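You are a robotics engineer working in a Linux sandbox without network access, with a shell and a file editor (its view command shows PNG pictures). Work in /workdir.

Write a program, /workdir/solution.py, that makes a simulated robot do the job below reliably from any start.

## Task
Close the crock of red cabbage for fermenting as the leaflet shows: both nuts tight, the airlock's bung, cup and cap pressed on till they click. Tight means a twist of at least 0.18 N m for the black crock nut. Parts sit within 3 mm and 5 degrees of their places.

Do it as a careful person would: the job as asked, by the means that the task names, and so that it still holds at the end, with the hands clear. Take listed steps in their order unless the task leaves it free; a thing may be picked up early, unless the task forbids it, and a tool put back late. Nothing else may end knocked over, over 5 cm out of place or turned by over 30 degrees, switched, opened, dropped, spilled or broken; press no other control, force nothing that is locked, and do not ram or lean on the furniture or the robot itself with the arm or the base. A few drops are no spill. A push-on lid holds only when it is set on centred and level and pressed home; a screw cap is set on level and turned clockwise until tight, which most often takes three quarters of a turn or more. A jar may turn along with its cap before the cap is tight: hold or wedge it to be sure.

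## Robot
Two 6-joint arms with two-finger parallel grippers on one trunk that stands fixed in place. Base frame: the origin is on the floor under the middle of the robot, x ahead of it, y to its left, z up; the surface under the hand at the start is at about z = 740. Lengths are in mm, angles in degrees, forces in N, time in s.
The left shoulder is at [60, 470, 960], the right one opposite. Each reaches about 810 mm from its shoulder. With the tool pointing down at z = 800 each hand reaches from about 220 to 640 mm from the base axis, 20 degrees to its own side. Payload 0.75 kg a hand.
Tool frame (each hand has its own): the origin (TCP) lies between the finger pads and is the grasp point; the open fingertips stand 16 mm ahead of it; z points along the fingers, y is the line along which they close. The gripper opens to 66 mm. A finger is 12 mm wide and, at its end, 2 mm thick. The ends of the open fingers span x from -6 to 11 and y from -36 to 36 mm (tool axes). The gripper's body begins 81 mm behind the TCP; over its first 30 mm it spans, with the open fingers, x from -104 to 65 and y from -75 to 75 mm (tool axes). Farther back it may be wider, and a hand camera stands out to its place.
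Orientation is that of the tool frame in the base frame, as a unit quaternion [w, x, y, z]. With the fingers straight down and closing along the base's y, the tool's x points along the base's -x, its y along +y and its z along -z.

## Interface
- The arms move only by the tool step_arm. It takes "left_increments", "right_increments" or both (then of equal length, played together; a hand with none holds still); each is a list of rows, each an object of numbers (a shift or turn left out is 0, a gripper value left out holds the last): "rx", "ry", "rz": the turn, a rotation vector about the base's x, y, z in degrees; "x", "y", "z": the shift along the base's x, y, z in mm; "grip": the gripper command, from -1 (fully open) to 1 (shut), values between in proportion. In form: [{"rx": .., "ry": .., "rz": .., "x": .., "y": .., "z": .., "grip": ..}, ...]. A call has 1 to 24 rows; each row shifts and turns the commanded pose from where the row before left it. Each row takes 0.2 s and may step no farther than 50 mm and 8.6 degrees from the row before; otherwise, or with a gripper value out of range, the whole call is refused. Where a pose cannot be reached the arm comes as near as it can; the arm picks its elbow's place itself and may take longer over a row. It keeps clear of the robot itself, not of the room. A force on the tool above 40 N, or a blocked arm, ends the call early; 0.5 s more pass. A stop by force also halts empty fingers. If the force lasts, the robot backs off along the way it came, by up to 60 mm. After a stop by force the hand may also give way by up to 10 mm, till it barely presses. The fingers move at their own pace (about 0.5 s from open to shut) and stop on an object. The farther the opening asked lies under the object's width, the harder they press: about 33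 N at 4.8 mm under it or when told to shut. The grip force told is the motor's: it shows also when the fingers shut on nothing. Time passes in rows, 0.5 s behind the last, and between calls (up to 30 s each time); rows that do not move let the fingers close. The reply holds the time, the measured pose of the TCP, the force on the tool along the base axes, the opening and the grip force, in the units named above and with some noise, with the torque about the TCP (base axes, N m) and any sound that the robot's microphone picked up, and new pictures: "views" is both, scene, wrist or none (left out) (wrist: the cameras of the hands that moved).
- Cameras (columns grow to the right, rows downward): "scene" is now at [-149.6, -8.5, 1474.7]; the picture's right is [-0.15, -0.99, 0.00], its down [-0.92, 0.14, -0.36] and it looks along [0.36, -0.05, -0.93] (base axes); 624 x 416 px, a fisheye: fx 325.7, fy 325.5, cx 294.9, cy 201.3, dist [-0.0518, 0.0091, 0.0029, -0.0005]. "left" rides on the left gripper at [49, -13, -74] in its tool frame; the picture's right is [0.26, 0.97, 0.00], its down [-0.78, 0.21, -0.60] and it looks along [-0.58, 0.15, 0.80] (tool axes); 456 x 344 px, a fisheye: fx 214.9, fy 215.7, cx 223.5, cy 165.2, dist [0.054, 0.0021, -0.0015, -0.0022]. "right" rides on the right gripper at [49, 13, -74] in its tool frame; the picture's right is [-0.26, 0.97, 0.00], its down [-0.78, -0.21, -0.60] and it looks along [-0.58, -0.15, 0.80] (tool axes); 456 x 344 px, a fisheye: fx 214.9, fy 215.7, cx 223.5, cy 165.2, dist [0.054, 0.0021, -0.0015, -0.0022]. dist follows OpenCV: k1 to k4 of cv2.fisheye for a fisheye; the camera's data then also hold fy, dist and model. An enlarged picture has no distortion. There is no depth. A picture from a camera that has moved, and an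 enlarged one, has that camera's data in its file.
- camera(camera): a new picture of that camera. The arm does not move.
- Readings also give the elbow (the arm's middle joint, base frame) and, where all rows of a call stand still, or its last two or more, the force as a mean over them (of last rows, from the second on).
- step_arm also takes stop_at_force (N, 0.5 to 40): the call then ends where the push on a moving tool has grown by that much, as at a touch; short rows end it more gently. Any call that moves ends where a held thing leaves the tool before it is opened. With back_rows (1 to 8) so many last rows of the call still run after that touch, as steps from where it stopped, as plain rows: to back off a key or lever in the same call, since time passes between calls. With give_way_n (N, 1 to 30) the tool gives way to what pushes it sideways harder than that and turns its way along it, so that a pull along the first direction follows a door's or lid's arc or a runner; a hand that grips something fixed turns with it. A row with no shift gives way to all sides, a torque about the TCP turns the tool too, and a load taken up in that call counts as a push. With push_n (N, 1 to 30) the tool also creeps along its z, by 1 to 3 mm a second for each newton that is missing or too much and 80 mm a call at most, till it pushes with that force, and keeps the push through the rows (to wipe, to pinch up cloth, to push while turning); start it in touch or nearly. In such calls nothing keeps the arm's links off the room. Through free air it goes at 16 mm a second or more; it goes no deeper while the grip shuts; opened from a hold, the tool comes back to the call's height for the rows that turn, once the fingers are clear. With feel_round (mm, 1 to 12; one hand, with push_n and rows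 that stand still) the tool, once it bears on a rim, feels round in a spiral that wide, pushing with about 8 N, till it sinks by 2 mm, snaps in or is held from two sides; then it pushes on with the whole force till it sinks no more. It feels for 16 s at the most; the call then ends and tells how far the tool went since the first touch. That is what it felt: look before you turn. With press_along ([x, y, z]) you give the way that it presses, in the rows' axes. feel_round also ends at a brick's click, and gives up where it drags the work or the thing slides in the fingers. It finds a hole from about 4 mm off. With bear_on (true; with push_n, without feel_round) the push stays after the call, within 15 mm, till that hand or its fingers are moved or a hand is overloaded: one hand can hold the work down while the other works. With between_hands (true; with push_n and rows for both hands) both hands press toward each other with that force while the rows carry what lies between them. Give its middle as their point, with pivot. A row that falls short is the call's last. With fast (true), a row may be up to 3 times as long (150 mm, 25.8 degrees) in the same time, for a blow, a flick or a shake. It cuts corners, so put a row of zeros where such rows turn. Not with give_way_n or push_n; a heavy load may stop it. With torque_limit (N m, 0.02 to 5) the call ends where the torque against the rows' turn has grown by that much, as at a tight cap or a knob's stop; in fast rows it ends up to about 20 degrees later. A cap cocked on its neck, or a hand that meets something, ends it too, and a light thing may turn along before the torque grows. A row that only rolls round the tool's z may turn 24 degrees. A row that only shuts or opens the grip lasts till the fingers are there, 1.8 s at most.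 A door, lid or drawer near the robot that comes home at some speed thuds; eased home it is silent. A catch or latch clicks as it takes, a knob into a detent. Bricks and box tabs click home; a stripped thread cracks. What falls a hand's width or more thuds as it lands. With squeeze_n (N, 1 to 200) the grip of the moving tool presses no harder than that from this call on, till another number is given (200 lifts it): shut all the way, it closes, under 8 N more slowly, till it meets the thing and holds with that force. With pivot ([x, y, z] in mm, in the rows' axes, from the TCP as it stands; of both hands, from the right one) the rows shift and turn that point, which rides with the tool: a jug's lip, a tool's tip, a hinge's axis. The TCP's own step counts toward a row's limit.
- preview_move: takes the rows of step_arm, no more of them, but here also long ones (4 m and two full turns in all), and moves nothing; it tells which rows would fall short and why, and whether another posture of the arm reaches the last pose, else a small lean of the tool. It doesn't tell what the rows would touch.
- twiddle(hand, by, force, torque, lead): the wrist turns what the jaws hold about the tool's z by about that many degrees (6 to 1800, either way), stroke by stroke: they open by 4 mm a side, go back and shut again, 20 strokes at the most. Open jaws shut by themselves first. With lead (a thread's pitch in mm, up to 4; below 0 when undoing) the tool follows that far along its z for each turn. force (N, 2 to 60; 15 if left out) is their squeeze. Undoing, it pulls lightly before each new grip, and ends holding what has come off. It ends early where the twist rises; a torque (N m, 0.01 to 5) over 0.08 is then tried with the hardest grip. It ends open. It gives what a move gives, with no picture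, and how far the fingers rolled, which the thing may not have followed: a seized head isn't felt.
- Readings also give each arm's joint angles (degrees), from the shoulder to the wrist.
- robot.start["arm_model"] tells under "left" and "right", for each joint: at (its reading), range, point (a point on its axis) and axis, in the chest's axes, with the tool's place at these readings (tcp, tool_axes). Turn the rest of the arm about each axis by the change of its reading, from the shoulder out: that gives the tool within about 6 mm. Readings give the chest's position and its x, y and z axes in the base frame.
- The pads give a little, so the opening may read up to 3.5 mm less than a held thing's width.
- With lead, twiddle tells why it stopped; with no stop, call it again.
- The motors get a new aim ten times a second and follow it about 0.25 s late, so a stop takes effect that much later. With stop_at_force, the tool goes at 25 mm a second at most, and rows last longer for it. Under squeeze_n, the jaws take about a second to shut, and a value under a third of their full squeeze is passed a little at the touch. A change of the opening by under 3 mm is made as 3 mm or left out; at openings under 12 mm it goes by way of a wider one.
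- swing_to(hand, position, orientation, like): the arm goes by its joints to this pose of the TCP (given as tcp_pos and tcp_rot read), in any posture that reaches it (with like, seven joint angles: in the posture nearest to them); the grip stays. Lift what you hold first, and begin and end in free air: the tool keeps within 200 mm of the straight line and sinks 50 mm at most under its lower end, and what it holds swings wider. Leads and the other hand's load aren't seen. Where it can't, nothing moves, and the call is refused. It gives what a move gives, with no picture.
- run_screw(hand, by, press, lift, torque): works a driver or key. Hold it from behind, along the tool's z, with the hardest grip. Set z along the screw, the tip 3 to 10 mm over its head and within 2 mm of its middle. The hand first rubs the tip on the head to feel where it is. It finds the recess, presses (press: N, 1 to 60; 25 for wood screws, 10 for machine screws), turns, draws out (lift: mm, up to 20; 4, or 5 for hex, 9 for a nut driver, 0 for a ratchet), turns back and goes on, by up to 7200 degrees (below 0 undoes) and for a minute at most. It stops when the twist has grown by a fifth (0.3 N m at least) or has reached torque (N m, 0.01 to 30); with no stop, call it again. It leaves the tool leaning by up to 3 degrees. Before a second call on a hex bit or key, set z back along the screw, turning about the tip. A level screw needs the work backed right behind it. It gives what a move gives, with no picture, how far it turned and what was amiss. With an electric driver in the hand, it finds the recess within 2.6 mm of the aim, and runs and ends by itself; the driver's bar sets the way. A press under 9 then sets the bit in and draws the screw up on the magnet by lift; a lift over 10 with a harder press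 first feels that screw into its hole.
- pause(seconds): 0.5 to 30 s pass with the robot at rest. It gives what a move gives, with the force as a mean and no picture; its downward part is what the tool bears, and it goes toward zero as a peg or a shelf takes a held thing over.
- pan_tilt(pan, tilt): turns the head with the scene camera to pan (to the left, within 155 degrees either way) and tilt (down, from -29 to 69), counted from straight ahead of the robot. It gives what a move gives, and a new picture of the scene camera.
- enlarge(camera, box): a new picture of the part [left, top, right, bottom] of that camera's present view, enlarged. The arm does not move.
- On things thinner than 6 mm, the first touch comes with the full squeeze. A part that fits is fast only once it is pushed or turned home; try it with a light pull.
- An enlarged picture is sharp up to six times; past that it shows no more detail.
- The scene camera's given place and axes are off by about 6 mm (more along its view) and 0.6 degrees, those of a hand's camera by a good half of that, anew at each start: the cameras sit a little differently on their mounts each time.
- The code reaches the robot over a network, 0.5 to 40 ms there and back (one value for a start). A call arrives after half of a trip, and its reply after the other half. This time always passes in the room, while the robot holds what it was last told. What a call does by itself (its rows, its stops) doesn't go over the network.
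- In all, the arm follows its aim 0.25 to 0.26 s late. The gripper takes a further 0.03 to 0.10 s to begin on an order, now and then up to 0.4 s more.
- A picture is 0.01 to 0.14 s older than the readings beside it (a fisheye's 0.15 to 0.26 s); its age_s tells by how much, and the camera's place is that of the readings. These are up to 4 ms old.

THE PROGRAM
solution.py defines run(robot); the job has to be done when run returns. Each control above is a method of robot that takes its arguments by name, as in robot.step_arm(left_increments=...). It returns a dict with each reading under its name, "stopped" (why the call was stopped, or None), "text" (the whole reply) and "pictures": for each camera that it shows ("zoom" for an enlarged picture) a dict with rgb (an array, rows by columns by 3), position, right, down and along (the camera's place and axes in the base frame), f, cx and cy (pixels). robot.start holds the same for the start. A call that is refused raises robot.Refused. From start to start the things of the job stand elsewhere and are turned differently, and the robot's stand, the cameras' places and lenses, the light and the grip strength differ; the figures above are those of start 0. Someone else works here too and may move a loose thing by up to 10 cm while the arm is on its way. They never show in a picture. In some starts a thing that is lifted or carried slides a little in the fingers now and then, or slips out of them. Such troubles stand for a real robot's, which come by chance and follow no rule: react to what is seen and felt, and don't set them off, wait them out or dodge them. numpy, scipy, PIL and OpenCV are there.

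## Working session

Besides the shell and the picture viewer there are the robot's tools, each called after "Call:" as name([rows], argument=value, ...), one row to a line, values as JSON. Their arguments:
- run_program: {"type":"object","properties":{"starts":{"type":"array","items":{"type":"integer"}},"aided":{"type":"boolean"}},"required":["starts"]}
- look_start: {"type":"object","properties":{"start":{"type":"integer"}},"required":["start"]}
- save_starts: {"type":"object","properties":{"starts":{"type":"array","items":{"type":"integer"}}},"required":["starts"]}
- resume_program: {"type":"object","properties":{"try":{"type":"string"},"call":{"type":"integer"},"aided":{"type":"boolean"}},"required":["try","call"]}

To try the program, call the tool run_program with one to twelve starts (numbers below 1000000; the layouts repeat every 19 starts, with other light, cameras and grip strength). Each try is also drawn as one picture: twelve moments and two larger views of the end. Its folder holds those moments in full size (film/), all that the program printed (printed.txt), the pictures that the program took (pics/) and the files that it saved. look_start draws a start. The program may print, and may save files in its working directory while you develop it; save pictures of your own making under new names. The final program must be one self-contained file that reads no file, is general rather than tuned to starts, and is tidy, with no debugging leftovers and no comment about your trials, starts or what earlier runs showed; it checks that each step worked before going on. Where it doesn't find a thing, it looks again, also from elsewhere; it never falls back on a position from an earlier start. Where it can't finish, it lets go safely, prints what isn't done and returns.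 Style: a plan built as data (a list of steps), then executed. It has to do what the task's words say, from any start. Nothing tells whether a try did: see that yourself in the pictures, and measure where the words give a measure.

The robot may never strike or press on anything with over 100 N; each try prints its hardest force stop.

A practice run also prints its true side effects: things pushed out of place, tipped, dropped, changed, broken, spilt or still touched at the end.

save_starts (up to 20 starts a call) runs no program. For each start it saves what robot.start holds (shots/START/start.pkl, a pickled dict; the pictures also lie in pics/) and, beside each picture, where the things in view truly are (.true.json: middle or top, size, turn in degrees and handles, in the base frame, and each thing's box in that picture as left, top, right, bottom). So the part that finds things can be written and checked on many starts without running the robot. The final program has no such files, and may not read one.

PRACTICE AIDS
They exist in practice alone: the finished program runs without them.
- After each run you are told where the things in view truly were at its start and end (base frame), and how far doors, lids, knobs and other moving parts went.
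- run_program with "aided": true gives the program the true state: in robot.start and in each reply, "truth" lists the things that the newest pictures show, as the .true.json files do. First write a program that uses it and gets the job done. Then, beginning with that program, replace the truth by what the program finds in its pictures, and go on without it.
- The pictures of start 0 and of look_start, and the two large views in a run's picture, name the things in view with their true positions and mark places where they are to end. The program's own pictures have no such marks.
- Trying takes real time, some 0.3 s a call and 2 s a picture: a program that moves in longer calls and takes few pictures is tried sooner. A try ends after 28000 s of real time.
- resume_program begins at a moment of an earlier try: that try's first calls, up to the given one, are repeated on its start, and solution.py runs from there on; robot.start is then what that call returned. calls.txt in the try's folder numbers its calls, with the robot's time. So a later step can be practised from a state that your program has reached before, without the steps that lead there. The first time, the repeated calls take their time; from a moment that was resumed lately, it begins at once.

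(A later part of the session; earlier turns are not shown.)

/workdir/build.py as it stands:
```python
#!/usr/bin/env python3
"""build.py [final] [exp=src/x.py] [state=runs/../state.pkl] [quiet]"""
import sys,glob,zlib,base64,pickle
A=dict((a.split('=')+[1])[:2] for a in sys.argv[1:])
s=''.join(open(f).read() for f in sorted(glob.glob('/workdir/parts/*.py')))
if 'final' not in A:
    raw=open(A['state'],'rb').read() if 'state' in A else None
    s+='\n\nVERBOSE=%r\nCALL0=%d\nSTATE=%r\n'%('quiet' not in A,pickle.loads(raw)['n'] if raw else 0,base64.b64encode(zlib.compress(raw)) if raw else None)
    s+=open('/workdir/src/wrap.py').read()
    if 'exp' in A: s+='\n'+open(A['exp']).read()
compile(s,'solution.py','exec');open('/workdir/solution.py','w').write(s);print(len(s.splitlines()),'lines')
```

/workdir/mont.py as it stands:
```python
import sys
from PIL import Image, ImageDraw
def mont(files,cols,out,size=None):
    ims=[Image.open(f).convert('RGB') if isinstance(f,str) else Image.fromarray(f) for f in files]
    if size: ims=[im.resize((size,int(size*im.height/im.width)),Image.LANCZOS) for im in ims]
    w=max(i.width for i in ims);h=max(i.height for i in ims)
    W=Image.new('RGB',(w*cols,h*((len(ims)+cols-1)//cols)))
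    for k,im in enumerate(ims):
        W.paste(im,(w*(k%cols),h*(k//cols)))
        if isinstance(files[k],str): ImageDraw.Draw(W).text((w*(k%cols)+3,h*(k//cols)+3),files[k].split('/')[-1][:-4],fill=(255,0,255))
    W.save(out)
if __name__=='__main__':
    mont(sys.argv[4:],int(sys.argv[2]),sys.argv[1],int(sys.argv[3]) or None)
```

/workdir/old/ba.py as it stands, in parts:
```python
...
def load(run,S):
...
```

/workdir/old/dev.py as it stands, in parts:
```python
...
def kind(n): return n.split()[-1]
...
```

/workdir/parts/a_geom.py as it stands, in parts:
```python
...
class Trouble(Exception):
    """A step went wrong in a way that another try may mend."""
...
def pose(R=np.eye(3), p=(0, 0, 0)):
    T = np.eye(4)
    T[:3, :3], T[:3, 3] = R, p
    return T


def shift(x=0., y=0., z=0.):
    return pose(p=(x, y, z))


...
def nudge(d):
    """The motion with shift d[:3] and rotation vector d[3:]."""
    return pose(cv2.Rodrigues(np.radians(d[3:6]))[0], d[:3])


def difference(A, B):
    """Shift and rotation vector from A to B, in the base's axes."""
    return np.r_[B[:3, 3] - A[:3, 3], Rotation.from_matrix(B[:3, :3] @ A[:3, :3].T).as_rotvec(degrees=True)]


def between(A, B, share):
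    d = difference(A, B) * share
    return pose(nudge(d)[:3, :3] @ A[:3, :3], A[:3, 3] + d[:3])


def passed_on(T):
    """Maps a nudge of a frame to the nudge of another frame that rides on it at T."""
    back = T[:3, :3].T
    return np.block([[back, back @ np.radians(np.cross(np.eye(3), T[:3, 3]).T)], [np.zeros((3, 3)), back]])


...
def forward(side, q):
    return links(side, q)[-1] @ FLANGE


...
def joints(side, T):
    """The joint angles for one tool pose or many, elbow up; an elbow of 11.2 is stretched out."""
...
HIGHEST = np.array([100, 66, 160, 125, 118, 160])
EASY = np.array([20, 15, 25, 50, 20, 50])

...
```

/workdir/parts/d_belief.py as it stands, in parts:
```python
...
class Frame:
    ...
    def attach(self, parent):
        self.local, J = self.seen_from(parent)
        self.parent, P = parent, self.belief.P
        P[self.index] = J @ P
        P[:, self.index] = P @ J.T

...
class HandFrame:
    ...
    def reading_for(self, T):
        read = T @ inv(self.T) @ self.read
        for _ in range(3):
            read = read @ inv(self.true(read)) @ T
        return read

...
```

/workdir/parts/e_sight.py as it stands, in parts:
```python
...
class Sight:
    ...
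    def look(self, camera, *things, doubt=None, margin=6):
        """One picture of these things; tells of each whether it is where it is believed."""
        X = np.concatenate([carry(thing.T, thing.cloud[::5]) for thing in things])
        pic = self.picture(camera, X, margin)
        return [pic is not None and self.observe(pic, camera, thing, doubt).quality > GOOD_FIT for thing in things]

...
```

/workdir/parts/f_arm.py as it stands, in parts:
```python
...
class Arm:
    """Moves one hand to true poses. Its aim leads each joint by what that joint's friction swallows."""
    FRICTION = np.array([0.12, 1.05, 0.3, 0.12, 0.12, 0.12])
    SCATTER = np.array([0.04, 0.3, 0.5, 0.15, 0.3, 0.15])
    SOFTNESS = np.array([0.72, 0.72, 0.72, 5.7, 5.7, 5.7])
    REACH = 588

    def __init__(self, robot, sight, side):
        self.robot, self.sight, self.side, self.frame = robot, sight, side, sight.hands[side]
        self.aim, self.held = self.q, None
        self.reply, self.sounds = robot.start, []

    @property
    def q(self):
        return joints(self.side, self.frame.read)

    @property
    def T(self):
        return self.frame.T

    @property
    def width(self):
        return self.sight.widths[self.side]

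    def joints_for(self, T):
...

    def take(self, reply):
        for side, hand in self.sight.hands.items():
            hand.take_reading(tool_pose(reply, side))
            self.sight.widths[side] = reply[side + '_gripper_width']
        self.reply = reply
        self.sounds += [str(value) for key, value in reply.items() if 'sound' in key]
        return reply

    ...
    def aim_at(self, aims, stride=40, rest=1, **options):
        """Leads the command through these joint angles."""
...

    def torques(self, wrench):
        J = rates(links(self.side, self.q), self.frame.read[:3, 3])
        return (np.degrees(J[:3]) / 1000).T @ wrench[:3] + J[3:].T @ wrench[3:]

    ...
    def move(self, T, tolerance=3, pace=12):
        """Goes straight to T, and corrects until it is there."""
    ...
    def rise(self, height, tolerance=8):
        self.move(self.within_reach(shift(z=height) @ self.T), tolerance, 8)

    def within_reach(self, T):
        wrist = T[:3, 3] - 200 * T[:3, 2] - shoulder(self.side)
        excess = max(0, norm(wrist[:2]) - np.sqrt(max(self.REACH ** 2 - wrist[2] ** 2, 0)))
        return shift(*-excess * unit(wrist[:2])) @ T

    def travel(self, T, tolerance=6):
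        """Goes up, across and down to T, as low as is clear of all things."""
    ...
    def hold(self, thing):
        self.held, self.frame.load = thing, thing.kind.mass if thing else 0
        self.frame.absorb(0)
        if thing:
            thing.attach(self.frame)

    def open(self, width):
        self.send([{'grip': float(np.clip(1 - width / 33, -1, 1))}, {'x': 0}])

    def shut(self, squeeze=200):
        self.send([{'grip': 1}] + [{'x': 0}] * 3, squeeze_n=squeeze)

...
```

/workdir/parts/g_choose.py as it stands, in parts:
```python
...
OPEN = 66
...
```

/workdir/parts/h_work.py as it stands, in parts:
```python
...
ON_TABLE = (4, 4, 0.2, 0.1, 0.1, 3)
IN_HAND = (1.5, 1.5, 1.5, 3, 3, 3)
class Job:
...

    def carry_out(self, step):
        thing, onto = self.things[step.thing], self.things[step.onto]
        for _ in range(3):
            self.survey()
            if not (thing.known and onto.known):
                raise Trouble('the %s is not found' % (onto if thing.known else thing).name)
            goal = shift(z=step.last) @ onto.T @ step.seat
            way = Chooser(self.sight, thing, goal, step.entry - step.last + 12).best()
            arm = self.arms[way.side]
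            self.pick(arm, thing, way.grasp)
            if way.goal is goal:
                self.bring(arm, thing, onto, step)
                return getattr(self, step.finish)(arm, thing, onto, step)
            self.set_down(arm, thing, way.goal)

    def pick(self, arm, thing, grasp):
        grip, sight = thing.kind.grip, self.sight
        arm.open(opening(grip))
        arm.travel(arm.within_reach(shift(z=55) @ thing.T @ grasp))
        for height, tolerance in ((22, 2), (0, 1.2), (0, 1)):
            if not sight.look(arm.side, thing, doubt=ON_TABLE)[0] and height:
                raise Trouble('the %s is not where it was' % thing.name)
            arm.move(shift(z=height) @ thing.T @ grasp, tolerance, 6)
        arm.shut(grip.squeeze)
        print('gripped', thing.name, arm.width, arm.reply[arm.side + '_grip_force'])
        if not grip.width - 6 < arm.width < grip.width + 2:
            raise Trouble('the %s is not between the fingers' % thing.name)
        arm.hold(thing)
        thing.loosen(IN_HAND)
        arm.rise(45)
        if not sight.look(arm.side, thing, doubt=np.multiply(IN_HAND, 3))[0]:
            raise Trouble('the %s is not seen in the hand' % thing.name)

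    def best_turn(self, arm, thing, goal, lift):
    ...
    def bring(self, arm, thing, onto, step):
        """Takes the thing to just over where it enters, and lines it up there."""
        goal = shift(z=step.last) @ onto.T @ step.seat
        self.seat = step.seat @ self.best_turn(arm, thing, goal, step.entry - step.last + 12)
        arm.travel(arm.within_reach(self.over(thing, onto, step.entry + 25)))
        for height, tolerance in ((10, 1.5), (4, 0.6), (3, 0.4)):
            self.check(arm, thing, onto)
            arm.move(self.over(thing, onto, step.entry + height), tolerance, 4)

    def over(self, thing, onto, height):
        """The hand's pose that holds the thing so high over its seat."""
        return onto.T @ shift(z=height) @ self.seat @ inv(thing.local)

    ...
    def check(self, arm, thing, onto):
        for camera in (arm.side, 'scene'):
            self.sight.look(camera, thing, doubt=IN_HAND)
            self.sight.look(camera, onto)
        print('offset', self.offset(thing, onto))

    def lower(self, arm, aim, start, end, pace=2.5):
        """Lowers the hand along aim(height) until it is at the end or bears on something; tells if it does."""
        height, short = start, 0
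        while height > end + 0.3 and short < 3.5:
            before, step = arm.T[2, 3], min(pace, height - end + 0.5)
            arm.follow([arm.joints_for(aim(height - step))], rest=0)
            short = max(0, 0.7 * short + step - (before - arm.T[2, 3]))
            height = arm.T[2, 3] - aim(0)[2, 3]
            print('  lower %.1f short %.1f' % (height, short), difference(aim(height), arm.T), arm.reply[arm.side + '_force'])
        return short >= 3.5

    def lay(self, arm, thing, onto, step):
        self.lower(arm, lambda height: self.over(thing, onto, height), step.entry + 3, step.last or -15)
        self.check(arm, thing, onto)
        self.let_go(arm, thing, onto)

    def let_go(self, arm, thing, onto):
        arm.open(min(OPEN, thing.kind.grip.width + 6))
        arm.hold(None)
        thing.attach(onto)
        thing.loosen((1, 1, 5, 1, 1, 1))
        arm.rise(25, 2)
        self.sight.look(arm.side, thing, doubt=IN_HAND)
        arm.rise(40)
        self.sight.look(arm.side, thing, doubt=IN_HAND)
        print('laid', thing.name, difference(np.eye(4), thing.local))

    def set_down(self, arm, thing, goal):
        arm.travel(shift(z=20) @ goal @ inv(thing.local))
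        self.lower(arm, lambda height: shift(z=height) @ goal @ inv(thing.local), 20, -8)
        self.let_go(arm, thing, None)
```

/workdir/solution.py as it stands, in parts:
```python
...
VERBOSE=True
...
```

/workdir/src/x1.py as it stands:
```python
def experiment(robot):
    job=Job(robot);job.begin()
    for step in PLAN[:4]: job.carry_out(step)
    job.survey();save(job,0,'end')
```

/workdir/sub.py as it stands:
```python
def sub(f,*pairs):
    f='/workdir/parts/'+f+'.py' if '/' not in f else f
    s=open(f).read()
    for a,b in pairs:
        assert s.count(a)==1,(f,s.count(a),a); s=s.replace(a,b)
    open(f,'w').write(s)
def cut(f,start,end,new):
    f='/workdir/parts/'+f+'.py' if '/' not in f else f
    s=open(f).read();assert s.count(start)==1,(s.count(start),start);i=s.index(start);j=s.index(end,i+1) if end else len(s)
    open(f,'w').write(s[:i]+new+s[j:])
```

View /workdir/tmp/a.png

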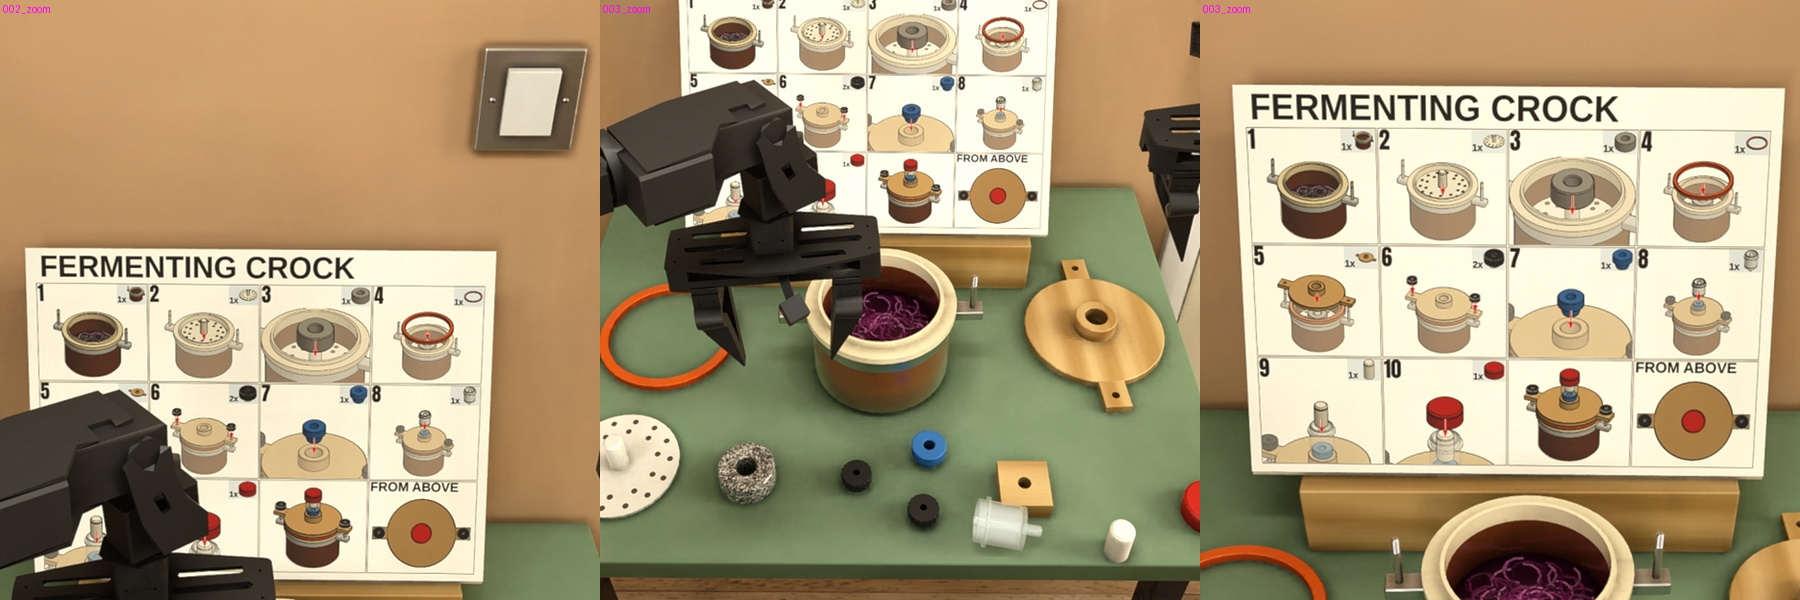

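```bash
cd /workdir && cat > tmp/ed.py <<'EOF'
from sub import *
sub('a_geom',("EASY = np.array([20, 15, 25, 50, 20, 50])","EASY = np.array([20, 15, 40, 50, 20, 50])"))
sub('f_arm',("SOFTNESS = np.array([0.72, 0.72, 0.72, 5.7, 5.7, 5.7])","SOFTNESS = np.array([0.45, 0.32, 0.12, 2, 1, 5])"),
("""    def take(self, reply):""","""    @property
    def push(self):
        return self.reply[self.side + '_force'][2]

    def take(self, reply):"""),
("""    def torques(self, wrench):""","""    def steer(self, T, down=0., gain=0.6, rest=0):
        \"\"\"Shifts the command so far down, and by a share of what the hand lies aside of T.\"\"\"
        level = shift(z=self.T[2, 3] - T[2, 3]) @ T
        there, below = self.frame.reading_for(level), self.frame.reading_for(shift(z=-down) @ level)
        d = gain * difference(self.frame.read, there) + difference(there, below)
        self.aim_at([joints(self.side, displaced(forward(self.side, self.aim), d))], rest=rest)

    def aside(self, T):
        miss = difference(self.T, T)
        return norm(miss[:2]), norm(miss[3:])

    def line_up(self, T, tolerance):
        \"\"\"Brings the hand over or under T, at the height that it has.\"\"\"
        for _ in range(7):
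            if max(np.divide(self.aside(T), (1, 2))) < tolerance:
                break
            self.steer(T, 0.3)

    def lower(self, T, pace=3.):
        \"\"\"Goes straight down to T; tells whether it bears on something before.\"\"\"
        heights, pushes = [self.T[2, 3]], []
        for _ in range(int(max(heights[0] - T[2, 3], 0) / pace) + 12):
            left = heights[-1] - T[2, 3]
            if left < 0.8:
                break
            self.steer(T, np.clip(0.8 * left, 1, pace))
            heights.append(self.T[2, 3])
            pushes.append(self.push)
            print('  lower %.1f lag %.1f' % (self.T[2, 3] - T[2, 3], self.frame.read[2, 3] - forward(self.side, self.aim)[2, 3]), difference(T, self.T)[[0, 1, 3, 4, 5]], self.reply[self.side + '_force'])
            if len(pushes) > 2 and min(pushes[-2:]) > 8 and heights[-3] - heights[-1] < 0.4 * pace:
                return True
        return False

    def relax(self):
        self.aim_at([self.q])

    def torques(self, wrench):"""))
cut('a_geom',"def between(A, B, share):","def passed_on",'''def displaced(A, d):
    return pose(nudge(d)[:3, :3] @ A[:3, :3], A[:3, 3] + d[:3])


def between(A, B, share):
    return displaced(A, difference(A, B) * share)


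''')
cut('h_work',"        for height, tolerance in ((22, 2), (0, 1.2), (0, 1)):","        arm.shut(grip.squeeze)",'''        for height in (24, 0):
            if not sight.look(arm.side, thing, doubt=ON_TABLE)[0]:
                raise Trouble('the %s is not where it was' % thing.name)
            T = shift(z=height) @ thing.T @ grasp
            if height:
                arm.move(T, 5, 6)
            else:
                arm.line_up(T, 1.5)
                arm.lower(T, 6)
        sight.look(arm.side, thing, doubt=ON_TABLE)
        arm.line_up(thing.T @ grasp, 0.8)
''')
cut('h_work',"        arm.travel(arm.within_reach(self.over(thing, onto, step.entry + 25)))","    def over(",'''        arm.travel(arm.within_reach(self.over(thing, onto, step.entry + 28)))
        for height, tolerance in ((14, 1), (6, 0.5)):
            self.check(arm, thing, onto)
            arm.line_up(self.over(thing, onto, 0), 2)
            arm.lower(self.over(thing, onto, step.entry + height), 5)
        self.check(arm, thing, onto)
        arm.line_up(self.over(thing, onto, 0), 0.5)

''')
cut('h_work',"    def lower(self, arm, aim","    def let_go",'''    def lay(self, arm, thing, onto, step):
        if arm.lower(self.over(thing, onto, step.last or -15)):
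            arm.relax()
        self.check(arm, thing, onto)
        self.let_go(arm, thing, onto)

''')
sub('h_work',("        arm.rise(25, 2)\n","        arm.rise(25)\n"),
("        self.lower(arm, lambda height: shift(z=height) @ goal @ inv(thing.local), 20, -8)\n","        arm.lower(shift(z=-8) @ goal @ inv(thing.local))\n        arm.relax()\n"))
EOF
PYTHONPATH=. python3 tmp/ed.py && python3 build.py exp=src/x1.py quiet
```

```text
1412 lines
```

Call:
run_program(starts=[3,7], aided=true)

```text
start 3: the program ran to its end; ended at 99 s after 69 calls; force stops 0; side effects: none; picture: runs/017_start3/film.png
truly, at the start (base frame, mm): red cabbage crock middle [475.0, 70.0, 806.0], turned -90.0 degrees; cabbage press middle [298.0, 314.0, 761.0], turned -91.0 degrees; crock weight middle [321.0, 197.0, 752.0], turned -70.0 degrees; crock gasket middle [502.0, 302.0, 744.0], turned 51.0 degrees; crock lid middle [513.0, -156.0, 754.0], turned 2.0 degrees; airlock float middle [362.0, -68.0, 759.0], turned 119.0 degrees; black crock nut middle [286.0, 86.0, 749.0], turned -68.0 degrees; black crock nut middle [357.0, 27.0, 749.0], turned -15.0 degrees; airlock bung middle [345.0, 99.0, 752.0], turned -121.0 degrees; airlock cup middle [282.0, -151.0, 760.0], turned 141.0 degrees; airlock cap middle [316.0, -211.0, 750.0], turned -20.0 degrees; airlock holder middle [297.0, -58.0, 750.0], turned -82.0 degrees; fermenting crock leaflet middle [677.0, 80.0, 943.0], turned -90.0 degrees
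truly, at the end (base frame, mm): red cabbage crock middle [475.0, 70.0, 806.0], turned -90.0 degrees; cabbage press middle [295.0, 310.0, 761.0], turned -82.0 degrees; crock weight middle [321.0, 197.0, 752.0], turned -70.0 degrees; crock gasket middle [502.0, 302.0, 744.0], turned 51.0 degrees; crock lid middle [513.0, -156.0, 754.0], turned 2.0 degrees; airlock float middle [362.0, -68.0, 759.0], turned 119.0 degrees; black crock nut middle [286.0, 86.0, 749.0], turned -68.0 degrees; black crock nut middle [357.0, 27.0, 749.0], turned -15.0 degrees; airlock bung middle [345.0, 99.0, 752.0], turned -121.0 degrees; airlock cup middle [282.0, -151.0, 760.0], turned 141.0 degrees; airlock cap middle [316.0, -211.0, 750.0], turned -20.0 degrees; airlock holder middle [297.0, -58.0, 750.0], turned -82.0 degrees; fermenting crock leaflet middle [677.0, 80.0, 943.0], turned -90.0 degrees
librate right
   vs truth: crock [5, 3, 0] t0/0; press [3, 5, 0] t0/0; weight [3, 4, 0] t0/0; gasket [5, 5, 0] t0/0; lid [5, 2, 0] t0/0; float [4, 2, 0] t0/0; nut [3, 3, 0] t0/0; nut [4, 3, 0] t0/0; bung [3, 4, 0] t0/0; cup [4, 2, -1] t82/85; cap [3, 1, 1] t0/0
>> 50 carry_out press
>> 50 survey 
   vs truth: crock [5, 3, 0] t0/0; press [3, 5, 0] t0/0; weight [3, 4, 0] t0/0; gasket [5, 5, 0] t0/0; lid [5, 2, 0] t0/0; float [5, 2, 0] t0/0; nut [3, 3, 0] t0/0; nut [4, 2, 0] t0/0; bung [3, 4, 0] t0/0; cup [4, 2, -1] t82/85; cap [4, 0, 1] t0/0
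>> 51 pick left press
  lower 16.8 lag 4.1 [ 0.79 -0.05 -0.25 -0.19 -0.19] [1.3, -1.3, 3.9]
  lower 10.7 lag 4.0 [ 0.49  0.1  -0.1   0.12  0.07] [0.3, -1.0, 3.9]
  lower 5.4 lag 4.8 [ 0.73  0.4  -0.2   0.02  0.12] [1.3, -1.9, 3.3]
  lower 1.4 lag 5.0 [-0.07  0.65 -0.14  0.12  0.15] [1.7, -1.0, 3.1]
  lower -0.6 lag 4.1 [ 0.28  0.48  0.08 -0.04  0.23] [0.9, 0.1, 3.8]
gripped press 16.8 31.7
   vs truth: press [3, 3, 1] t0/0 @[296.0, 314.0, 803.0] [782.0, 824.0]
>> 68 bring left press crock press
   [69 step_arm] stopped in row 7 (left hand): the held thing left the tool; the commanded pose is now the measured one
   vs truth: crock [5, 3, 0] t0/0 @[475.0, 70.0, 806.0] [740.0, 873.0]; press [4, 8, 116] t0/0 @[295.0, 310.0, 761.0] [740.0, 782.0]
in PLAN[:4]: job.carry_out(step)
                          ~~~~~~~~~~~~~^^^^^^
  File "solution.py", line 1368, in new
    try: return old(self, *a, **k)
                ~~~^^^^^^^^^^^^^^^
  File "solution.py", line 1207, in carry_out
    self.bring(arm, thing, onto, step)
    ~~~~~~~~~~^^^^^^^^^^^^^^^^^^^^^^^^
  File "solution.py", line 1368, in new
    try: return old(self, *a, **k)
                ~~~^^^^^^^^^^^^^^^
  File "solution.py", line 1253, in bring
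    arm.travel(arm.within_reach(self.over(thing, onto, step.entry + 28)))
    ~~~~~~~~~~^^^^^^^^^^^^^^^^^^^^^^^^^^^^^^^^^^^^^^^^^^^^^^^^^^^^^^^^^^^
  File "solution.py", line 1009, in travel
    self.follow(self.line(self.T, A, 15) + list(across) + self.line(B, T, 15), rest=2)
    ~~~~~~~~~~~^^^^^^^^^^^^^^^^^^^^^^^^^^^^^^^^^^^^^^^^^^^^^^^^^^^^^^^^^^^^^^^^^^^^^^^
  File "solution.py", line 933, in follow
    self.aim_at(aims, rest=rest)
    ~~~~~~~~~~~^^^^^^^^^^^^^^^^^
  File "solution.py", line 922, in aim_at
    raise Trouble('the %s arm was stopped: %s' % (self.side, stopped))
<run_path>.Trouble: the left arm was stopped: stopped in row 7 (left hand): the held thing left the tool; the commanded pose is now the measured one

start 7: the program ran to its end; ended at 173 s after 161 calls; force stops 0; side effects: kraut weight is still touched; picture: runs/017_start7/film.png
truly, at the start (base frame, mm): red cabbage crock middle [525.0, 20.0, 806.0], turned -90.0 degrees; cabbage press middle [376.0, 275.0, 761.0], turned -85.0 degrees; crock weight middle [380.0, 93.0, 752.0], turned -82.0 degrees; crock gasket middle [547.0, 261.0, 744.0], turned 90.0 degrees; crock lid middle [542.0, -216.0, 754.0], turned 1.0 degrees; airlock float middle [408.0, -61.0, 759.0], turned 178.0 degrees; black crock nut middle [293.0, 174.0, 749.0], turned -82.0 degrees; black crock nut middle [403.0, 159.0, 749.0], turned 155.0 degrees; airlock bung middle [374.0, 12.0, 752.0], turned 138.0 degrees; airlock cup middle [383.0, -134.0, 776.0], turned -90.0 degrees; airlock cap middle [342.0, -241.0, 750.0], turned -128.0 degrees; airlock holder middle [383.0, -134.0, 750.0], turned -90.0 degrees; fermenting crock leaflet middle [746.0, 16.0, 943.0], turned -92.0 degrees
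truly, at the end (base frame, mm): red cabbage crock middle [525.0, 20.0, 806.0], turned -90.0 degrees; cabbage press middle [525.0, 19.0, 816.0], turned -151.0 degrees; crock weight middle [380.0, 94.0, 793.0], turned -82.0 degrees; crock gasket middle [547.0, 261.0, 744.0], turned 90.0 degrees; crock lid middle [542.0, -216.0, 754.0], turned 1.0 degrees; airlock float middle [408.0, -61.0, 759.0], turned 178.0 degrees; black crock nut middle [293.0, 174.0, 749.0], turned -82.0 degrees; black crock nut middle [403.0, 159.0, 749.0], turned 155.0 degrees; airlock bung middle [374.0, 12.0, 752.0], turned 138.0 degrees; airlock cup middle [383.0, -134.0, 776.0], turned -90.0 degrees; airlock cap middle [342.0, -241.0, 750.0], turned -128.0 degrees; airlock holder middle [383.0, -134.0, 750.0], turned -90.0 degrees; fermenting crock leaflet middle [746.0, 16.0, 943.0], turned -92.0 degrees
02] [2.3, -2.9, 3.0]
  lower 32.3 lag 26.4 [-0.28 -0.91 -0.19  0.03 -0.05] [2.8, -3.2, 2.9]
  lower 27.7 lag 24.8 [-1.08 -0.1  -0.14  0.16 -0.  ] [2.7, -4.2, 3.0]
  lower 25.3 lag 25.4 [-0.68  0.6   0.08  0.05 -0.11] [-3.4, 2.0, 2.0]
  lower 20.7 lag 23.8 [-0.86  0.8   0.24  0.13 -0.04] [-5.0, 5.0, 1.9]
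  lower 16.7 lag 22.8 [ 0.06  0.17  0.38  0.2  -0.03] [-12.1, 12.0, 1.0]
  lower 16.1 lag 25.2 [ 2.13 -1.37 -0.49 -0.48 -0.13] [7.8, -8.0, 10.8]
  lower 16.1 lag 28.2 [ 2.04 -1.45 -0.58 -0.69 -0.11] [11.1, -11.7, 10.2]
>> 126 check left press crock
offset [ 0.18 -0.46  0.8  -0.15 -0.22  0.15]
   vs truth: crock [-3, 2, 0] t0/0 @[525.0, 20.0, 806.0] [740.0, 873.0]; press [-2, 2, 1] t0/0 @[525.0, 19.0, 816.0] [795.0, 837.0]
>> 130 let_go left press crock
laid press [  -0.69   -0.21   56.52   -0.26   -0.38 -160.04]
   vs truth: crock [-3, 2, 0] t0/0 @[525.0, 20.0, 806.0] [740.0, 873.0]; press [-2, 2, 2] t0/0 @[525.0, 19.0, 816.0] [795.0, 837.0]
>> 136 carry_out weight
>> 136 survey 
   vs truth: crock [-3, 2, 0] t0/0; press [-2, 2, 2] t0/0; weight [-3, 2, 0] t0/0; gasket [-3, 3, 0] t0/0; lid [-1, 1, 0] t0/0; float [-2, 1, 0] t0/0; nut [-4, 1, 0] t0/0; nut [-3, 2, 0] t0/0; bung [-3, 1, 0] t0/0; cup [0, 0, -3] t8/0; cap [-1, 0, 1] t0/0
>> 143 pick left weight
  lower 20.2 lag 10.6 [ 0.01 -0.58  0.13 -0.21 -0.15] [1.3, -2.1, 2.8]
  lower 13.2 lag 9.7 [-0.73 -0.68 -0.03  0.01  0.14] [1.4, -1.9, 3.6]
  lower 7.0 lag 9.5 [-1.08  0.13  0.04 -0.06  0.24] [2.0, -0.6, 4.1]
  lower 0.1 lag 8.1 [-1.64  0.53 -0.04 -0.02  0.08] [-2.0, 0.5, 3.8]
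gripped weight 52.5 32.8
   vs truth: weight [-3, 2, -1] t0/0 @[380.0, 94.0, 793.0] [781.0, 805.0]
Traceback (most recent call last):
  File "solution.py", line 1405, in run
    try: (experiment if 'experiment' in globals() else _run)(spy)
         ~~~~~~~~~~~~~~~~~~~~~~~~~~~~~~~~~~~~~~~~~~~~~~~~~~~^^^^^
  File "solution.py", line 1411, in experiment
    for step in PLAN[:4]: job.carry_out(step)
                          ~~~~~~~~~~~~~^^^^^^
  File "solution.py", line 1368, in new
    try: return old(self, *a, **k)
                ~~~^^^^^^^^^^^^^^^
  File "solution.py", line 1205, in carry_out
    self.pick(arm, thing, way.grasp)
    ~~~~~~~~~^^^^^^^^^^^^^^^^^^^^^^^
  File "solution.py", line 1368, in new
    try: return old(self, *a, **k)
                ~~~^^^^^^^^^^^^^^^
  File "solution.py", line 1234, in pick
    raise Trouble('the %s is not seen in the hand' % thing.name)
<run_path>.Trouble: the weight is not seen in the hand
```

```bash
cd /workdir && sed -n '/carry_out press/,/carry_out weight/p' runs/017_start7/printed.txt | cut -c1-200; python3 - <<'EOF'
import pickle
L=pickle.load(open('runs/017_start3/log.pkl','rb'))
for n,name,k,r in L[-4:]:
    if name=='step_arm': print(n,{a:b for a,b in r.items() if a not in('truth','text')}); print(r['text'][:1500])
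EOF
python3 mont.py tmp/a.png 3 500 $(ls runs/017_start7/v*.jpg | tail -6)
```

```text
>> 55 carry_out press
>> 55 survey 
   vs truth: crock [-3, 2, 0] t0/0; press [-3, 3, 0] t0/0; weight [-3, 2, 0] t0/0; gasket [-3, 3, 0] t0/0; lid [-1, 2, 0] t0/0; float [-3, 1, 0] t0/0; nut [-4, 1, 0] t0/0; nut [-3, 2, 0] t0/0; bung [-
>> 59 pick left press
  lower 19.6 lag 7.5 [ 0.31  0.47 -0.13 -0.07  0.1 ] [0.8, -1.3, 4.8]
  lower 13.4 lag 7.3 [-0.23  0.98  0.04  0.06  0.39] [1.9, 0.2, 3.2]
  lower 8.3 lag 8.3 [0.05 0.7  0.11 0.06 0.07] [0.8, -0.8, 4.1]
  lower 2.2 lag 8.2 [-0.19  0.8   0.36  0.23 -0.11] [1.3, -1.5, 3.7]
  lower 0.4 lag 8.1 [ 0.67  0.44  0.07 -0.11 -0.04] [1.0, -1.0, 3.9]
gripped press 16.8 33.1
   vs truth: press [-4, 3, 0] t1/0 @[376.0, 275.0, 806.0] [785.0, 827.0]
>> 76 bring left press crock press
>> 80 check left press crock
offset [-0.16  0.63 70.08  0.25  0.07 -0.02]
   vs truth: crock [-3, 2, 0] t0/0 @[525.0, 20.0, 806.0] [740.0, 873.0]; press [-3, 2, 1] t0/0 @[525.0, 20.0, 885.0] [863.0, 906.0]
  lower 6.0 lag -5.0 [ 0.49 -0.47 -0.15 -0.46 -0.  ] [17.2, -15.9, 0.0]
  lower 0.4 lag -5.7 [-0.51 -0.55 -0.12 -0.32  0.16] [15.8, -17.4, -0.3]
>> 86 check left press crock
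offset [-0.15 -0.59 66.32 -0.27 -0.45  0.05]
   vs truth: crock [-3, 2, 0] t0/0 @[525.0, 20.0, 806.0] [740.0, 873.0]; press [-3, 2, 1] t0/1 @[525.0, 19.0, 881.0] [859.0, 903.0]
  lower 8.6 lag -0.7 [-1.8  -1.23 -0.47 -0.31  0.06] [2.1, -1.9, -3.1]
  lower 8.8 lag 4.5 [-1.8  -1.23 -0.47 -0.31  0.06] [5.3, -5.9, -0.8]
  lower 8.5 lag 9.2 [-1.59 -1.32 -0.34 -0.51 -0.37] [0.0, -0.9, -0.9]
  lower 8.3 lag 14.0 [-0.88 -1.71 -0.46 -0.7  -0.14] [7.3, -7.3, 2.0]
  lower 8.2 lag 18.9 [ 1.02  0.29 -0.47 -0.7  -0.14] [-2.3, 0.8, 0.0]
  lower 5.3 lag 21.0 [ 0.51  1.07 -0.22 -0.26  0.13] [-12.5, 12.6, -1.9]
  lower 1.7 lag 21.7 [0.82 0.74 0.02 0.03 0.17] [-12.9, 13.4, -2.3]
  lower 0.8 lag 22.1 [0.82 0.63 0.17 0.1  0.18] [-2.1, 2.5, 1.8]
>> 98 check left press crock
offset [ 0.79  0.97 58.45  0.01  0.06  0.22]
   vs truth: crock [-3, 2, 0] t0/0 @[525.0, 20.0, 806.0] [740.0, 873.0]; press [-3, 2, 1] t0/0 @[526.0, 21.0, 873.0] [852.0, 894.0]
   vs truth: crock [-3, 2, 0] t0/0 @[525.0, 20.0, 806.0] [740.0, 873.0]; press [-2, 1, 1] t0/0 @[525.0, 21.0, 870.0] [849.0, 891.0]
>> 104 lay left press crock press
  lower 70.2 lag 22.4 [ 0.22  0.3   0.02 -0.04 -0.08] [-2.7, 2.4, 1.6]
  lower 70.2 lag 25.4 [ 0.34 -0.8  -0.26 -0.05 -0.01] [3.4, -2.5, 3.0]
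  lower 64.1 lag 22.3 [-0.45 -0.07 -0.21  0.05  0.01] [4.3, -3.5, 2.9]
  lower 60.9 lag 22.0 [-0.54  0.03 -0.15  0.15 -0.1 ] [4.7, -4.5, 2.2]
  lower 60.0 lag 24.2 [-0.35  0.64  0.14 -0.09 -0.13] [-0.4, 2.7, 0.9]
  lower 57.2 lag 24.4 [-0.43  0.44  0.18  0.02 -0.13] [-2.7, 3.7, 1.6]
  lower 52.8 lag 23.0 [-1.02 -0.04  0.12 -0.08 -0.  ] [1.9, -1.7, 2.8]
  lower 48.2 lag 21.4 [-1.6  -0.37  0.2   0.41 -0.01] [-13.5, 12.9, -0.9]
  lower 46.1 lag 22.3 [-0.03 -2.52 -0.45 -0.23  0.02] [4.6, -4.9, 3.0]
  lower 44.6 lag 23.8 [ 0.37 -1.74 -0.34 -0.03 -0.1 ] [-8.6, 8.5, -0.8]
  lower 41.7 lag 23.9 [ 0.06 -0.53 -0.12  0.03  0.19] [-2.3, 1.6, 1.6]
  lower 38.9 lag 24.1 [ 0.66  0.38  0.03 -0.13  0.4 ] [3.8, -3.2, 2.3]
  lower 35.1 lag 23.3 [-0.33  0.57  0.34  0.09 -0.06] [-5.3, 4.7, 1.5]
  lower 32.6 lag 23.8 [-0.01  0.2   0.08 -0.2   0.02] [2.3, -2.9, 3.0]
  lower 32.3 lag 26.4 [-0.28 -0.91 -0.19  0.03 -0.05] [2.8, -3.2, 2.9]
  lower 27.7 lag 24.8 [-1.08 -0.1  -0.14  0.16 -0.  ] [2.7, -4.2, 3.0]
  lower 25.3 lag 25.4 [-0.68  0.6   0.08  0.05 -0.11] [-3.4, 2.0, 2.0]
  lower 20.7 lag 23.8 [-0.86  0.8   0.24  0.13 -0.04] [-5.0, 5.0, 1.9]
  lower 16.7 lag 22.8 [ 0.06  0.17  0.38  0.2  -0.03] [-12.1, 12.0, 1.0]
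  lower 16.1 lag 25.2 [ 2.13 -1.37 -0.49 -0.48 -0.13] [7.8, -8.0, 10.8]
  lower 16.1 lag 28.2 [ 2.04 -1.45 -0.58 -0.69 -0.11] [11.1, -11.7, 10.2]
>> 126 check left press crock
offset [ 0.18 -0.46  0.8  -0.15 -0.22  0.15]
   vs truth: crock [-3, 2, 0] t0/0 @[525.0, 20.0, 806.0] [740.0, 873.0]; press [-2, 2, 1] t0/0 @[525.0, 19.0, 816.0] [795.0, 837.0]
>> 130 let_go left press crock
laid press [  -0.69   -0.21   56.52   -0.26   -0.38 -160.04]
   vs truth: crock [-3, 2, 0] t0/0 @[525.0, 20.0, 806.0] [740.0, 873.0]; press [-2, 2, 2] t0/0 @[525.0, 19.0, 816.0] [795.0, 837.0]
>> 136 carry_out weight
66 {'stopped': None, 't': 94.5, 'left_tcp_pos': [306.0, 316.9, 776.0], 'left_tcp_rot': [-0.134, 0.274, 0.951, 0.058], 'left_force': [2.9, -0.9, 8.1], 'left_mean force': [2.73, -0.65, 6.4], 'left_ft_torque': [-0.02, 0.28, 0.04], 'left_gripper_width': 16.8, 'left_grip_force': 31.7, 'left_joint angles': [33.2, 23.4, 0.0, 121.3, -2.3, 52.2, 2.7], 'left_elbow': [205.2, 375.1, 1212.2], 'right_tcp_pos': [263.9, -494.7, 1067.6], 'right_tcp_rot': [0.066, -0.013, 0.998, -0.02], 'right_force': [3.6, -0.6, 0.5], 'right_mean force': [2.9, 0.15, 1.07], 'right_ft_torque': [-0.04, 0.06, -0.04], 'right_gripper_width': 65.9, 'right_grip_force': 0.1, 'right_joint angles': [-5.5, -34.4, 0.0, 119.7, -1.4, 87.0, -7.0], 'right_elbow': [-59.9, -458.1, 1241.0], "left joints allow a turn about the tool's z of": [170.0, -170.0], 'chest position': [-0.1, -0.3, 960.1], 'chest axes': [[1.0, 0.0, 0.0], [0.0, 1.0, 0.0001], [0.0, -0.0001, 1.0]], 'head pan, tilt': [0.0, 48.1]}
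t: 94.5
left_tcp_pos: [306.0, 316.9, 776.0]
left_tcp_rot: [-0.134, 0.274, 0.951, 0.058]
left_force: [2.9, -0.9, 8.1]
left_mean force: [2.73, -0.65, 6.4]
left_ft_torque: [-0.02, 0.28, 0.04]
left_gripper_width: 16.8
left_grip_force: 31.7
left_joint angles: [33.2, 23.4, 0.0, 121.3, -2.3, 52.2, 2.7]
left_elbow: [205.2, 375.1, 1212.2]
right_tcp_pos: [263.9, -494.7, 1067.6]
right_tcp_rot: [0.066, -0.013, 0.998, -0.02]
right_force: [3.6, -0.6, 0.5]
right_mean force: [2.9, 0.15, 1.07]
right_ft_torque: [-0.04, 0.06, -0.04]
right_gripper_width: 65.9
right_grip_force: 0.1
right_joint angles: [-5.5, -34.4, 0.0, 119.7, -1.4, 87.0, -7.0]
right_elbow: [-59.9, -458.1, 1241.0]
left joints allow a turn about the tool's z of: [170.0, -170.0]
chest position: [-0.1, -0.3, 960.1]
chest axes: [[1.0, 0.0, 0.0], [0.0, 1.0, 0.0001], [0.0, -0.0001, 1.0]]
head pan, tilt: [0.0, 48.1]
67 {'stopped': None, 't': 96.6, 'left_tcp_pos': [304.2, 316.0, 818.4], 'left_tcp_rot': [-0.134, 0.273, 0.951, 0.06], 'left_force': [-0.6, 1.0, -6.7], 'left_ft_torque': [-0.19, -0.2, -0.03], 'left_gripper_width': 16.8, 'left_grip_force': 31.9, 'left_joint angles': [33.6, 16.7, 0.0, 120.7, -2.3, 59.4, 2.9], 'left_elbow': [179.1, 390.7, 1230.0], 'right_tcp_pos': [263.8, -494.7, 1067.7], 'right_tcp_rot': [0.066, -0.013, 0.998, -0.02], 'right_force': [4.4, -0.6, 0.4], 'right_ft_torque': [-0.05, 0.06, -0.03], 'right_gripper_width': 65.9, 'right_grip_force': 0.0, 'right_joint angles': [-5.5, -34.4, 0.0, 119.8, -1.4, 87.0, -7.1], 'right_elbow': [-59.9, -458.1, 1241.0], "left joints allow a turn about the tool's z of": [170.0, -170.0], 'chest position': [-0.1, -0.2, 960.1], 'chest axes': [[1.0, 0.0, 0.0], [0.0, 1.0, 0.0], [0.0, 0.0, 1.0]], 'head pan, tilt': [0.0, 48.1]}
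t: 96.6
left_tcp_pos: [304.2, 316.0, 818.4]
left_tcp_rot: [-0.134, 0.273, 0.951, 0.06]
left_force: [-0.6, 1.0, -6.7]
left_ft_torque: [-0.19, -0.2, -0.03]
left_gripper_width: 16.8
left_grip_force: 31.9
left_joint angles: [33.6, 16.7, 0.0, 120.7, -2.3, 59.4, 2.9]
left_elbow: [179.1, 390.7, 1230.0]
right_tcp_pos: [263.8, -494.7, 1067.7]
right_tcp_rot: [0.066, -0.013, 0.998, -0.02]
right_force: [4.4, -0.6, 0.4]
right_ft_torque: [-0.05, 0.06, -0.03]
right_gripper_width: 65.9
right_grip_force: 0.0
right_joint angles: [-5.5, -34.4, 0.0, 119.8, -1.4, 87.0, -7.1]
right_elbow: [-59.9, -458.1, 1241.0]
left joints allow a turn about the tool's z of: [170.0, -170.0]
chest position: [-0.1, -0.2, 960.1]
chest axes: [[1.0, 0.0, 0.0], [0.0, 1.0, 0.0], [0.0, 0.0, 1.0]]
head pan, tilt: [0.0, 48.1]
69 {'stopped': 'stopped in row 7 (left hand): the held thing left the tool; the commanded pose is now the measured one', 't': 99.2, 'left_tcp_pos': [305.0, 317.8, 892.0], 'left_tcp_rot': [-0.133, 0.269, 0.952, 0.063], 'left_force': [-0.6, 0.0, -0.4], 'left_ft_torque': [-0.03, -0.06, 0.01], 'left_gripper_width': 0.0, 'left_grip_force': 25.1, 'left_joint angles': [33.4, 7.2, 0.0, 116.7, -2.4, 73.0, 2.9], 'left_elbow': [141.0, 417.0, 1250.0], 'right_tcp_pos': [263.8, -494.7, 1067.8], 'right_tcp_rot': [0.066, -0.013, 0.998, -0.02], 'right_force': [-2.0, 1.0, -1.3], 'right_ft_torque': [0.01, -0.13, 0.01], 'right_gripper_width': 65.9, 'right_grip_force': 0.1, 'right_joint angles': [-5.6, -34.5, 0.0, 119.7, -1.4, 87.0, -7.1], 'right_elbow': [-59.9, -458.1, 1241.0], "left joints allow a turn about the tool's z of": [170.0, -170.0], 'chest position': [-0.1, -0.2, 960.1], 'chest axes': [[1.0, 0.0, 0.0], [0.0, 1.0, 0.0], [0.0, 0.0, 1.0]], 'head pan, tilt': [0.0, 48.1], 'stopped in row 7 (left hand)': 'the held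 thing left the tool; the commanded pose is now the measured one'}
t: 99.2
left_tcp_pos: [305.0, 317.8, 892.0]
left_tcp_rot: [-0.133, 0.269, 0.952, 0.063]
left_force: [-0.6, 0.0, -0.4]
left_ft_torque: [-0.03, -0.06, 0.01]
left_gripper_width: 0.0
left_grip_force: 25.1
left_joint angles: [33.4, 7.2, 0.0, 116.7, -2.4, 73.0, 2.9]
left_elbow: [141.0, 417.0, 1250.0]
right_tcp_pos: [263.8, -494.7, 1067.8]
right_tcp_rot: [0.066, -0.013, 0.998, -0.02]
right_force: [-2.0, 1.0, -1.3]
right_ft_torque: [0.01, -0.13, 0.01]
right_gripper_width: 65.9
right_grip_force: 0.1
right_joint angles: [-5.6, -34.5, 0.0, 119.7, -1.4, 87.0, -7.1]
right_elbow: [-59.9, -458.1, 1241.0]
left joints allow a turn about the tool's z of: [170.0, -170.0]
chest position: [-0.1, -0.2, 960.1]
chest axes: [[1.0, 0.0, 0.0], [0.0, 1.0, 0.0], [0.0, 0.0, 1.0]]
head pan, tilt: [0.0, 48.1]
stopped in row 7 (left hand): the held thing left the tool; the commanded pose is now the measured one
```

View /workdir/tmp/a.png

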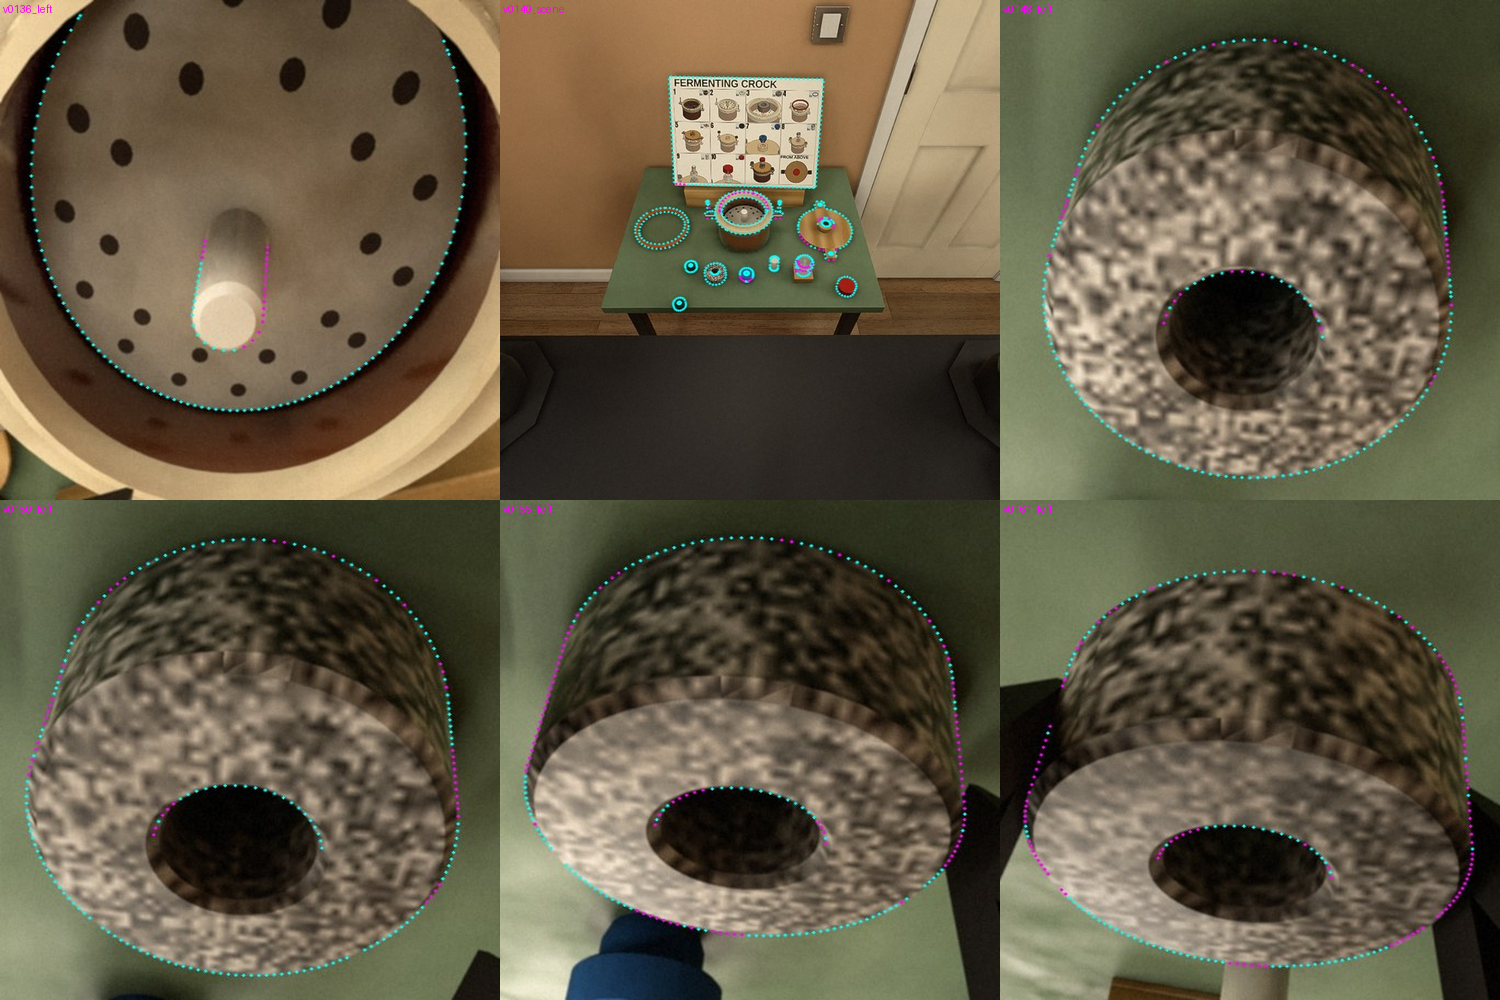

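```bash
cd /workdir && cat > tmp/ed.py <<'EOF'
from sub import *
sub('h_work',("""        if not sight.look(arm.side, thing, doubt=np.multiply(IN_HAND, 3))[0]:
            raise Trouble('the %s is not seen in the hand' % thing.name)
""","""        sight.look(arm.side, thing, doubt=np.multiply(IN_HAND, 3))
"""),
("""    def carry_out(self, step):
        thing, onto""","""    def carry_out(self, step):
        for _ in range(4):
            try:
                return self.attempt(step)
            except Trouble as trouble:
                print('Trying again:', trouble)
                self.recover()
        raise Trouble('too many tries')

    def recover(self):
        for arm in self.arms.values():
            thing = arm.held
            if thing and arm.width > 0.5 * thing.kind.grip.width:
                raise RuntimeError('still held')
            if thing:
                arm.hold(None)
                thing.attach(None)
                thing.known = False
            arm.open(OPEN)

    def attempt(self, step):
        thing, onto"""))
sub('f_arm',("            print('  lower","            if VERBOSE: print('  lower"))
EOF
PYTHONPATH=. python3 tmp/ed.py && python3 build.py exp=src/x1.py quiet
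```

```text
1431 lines
```

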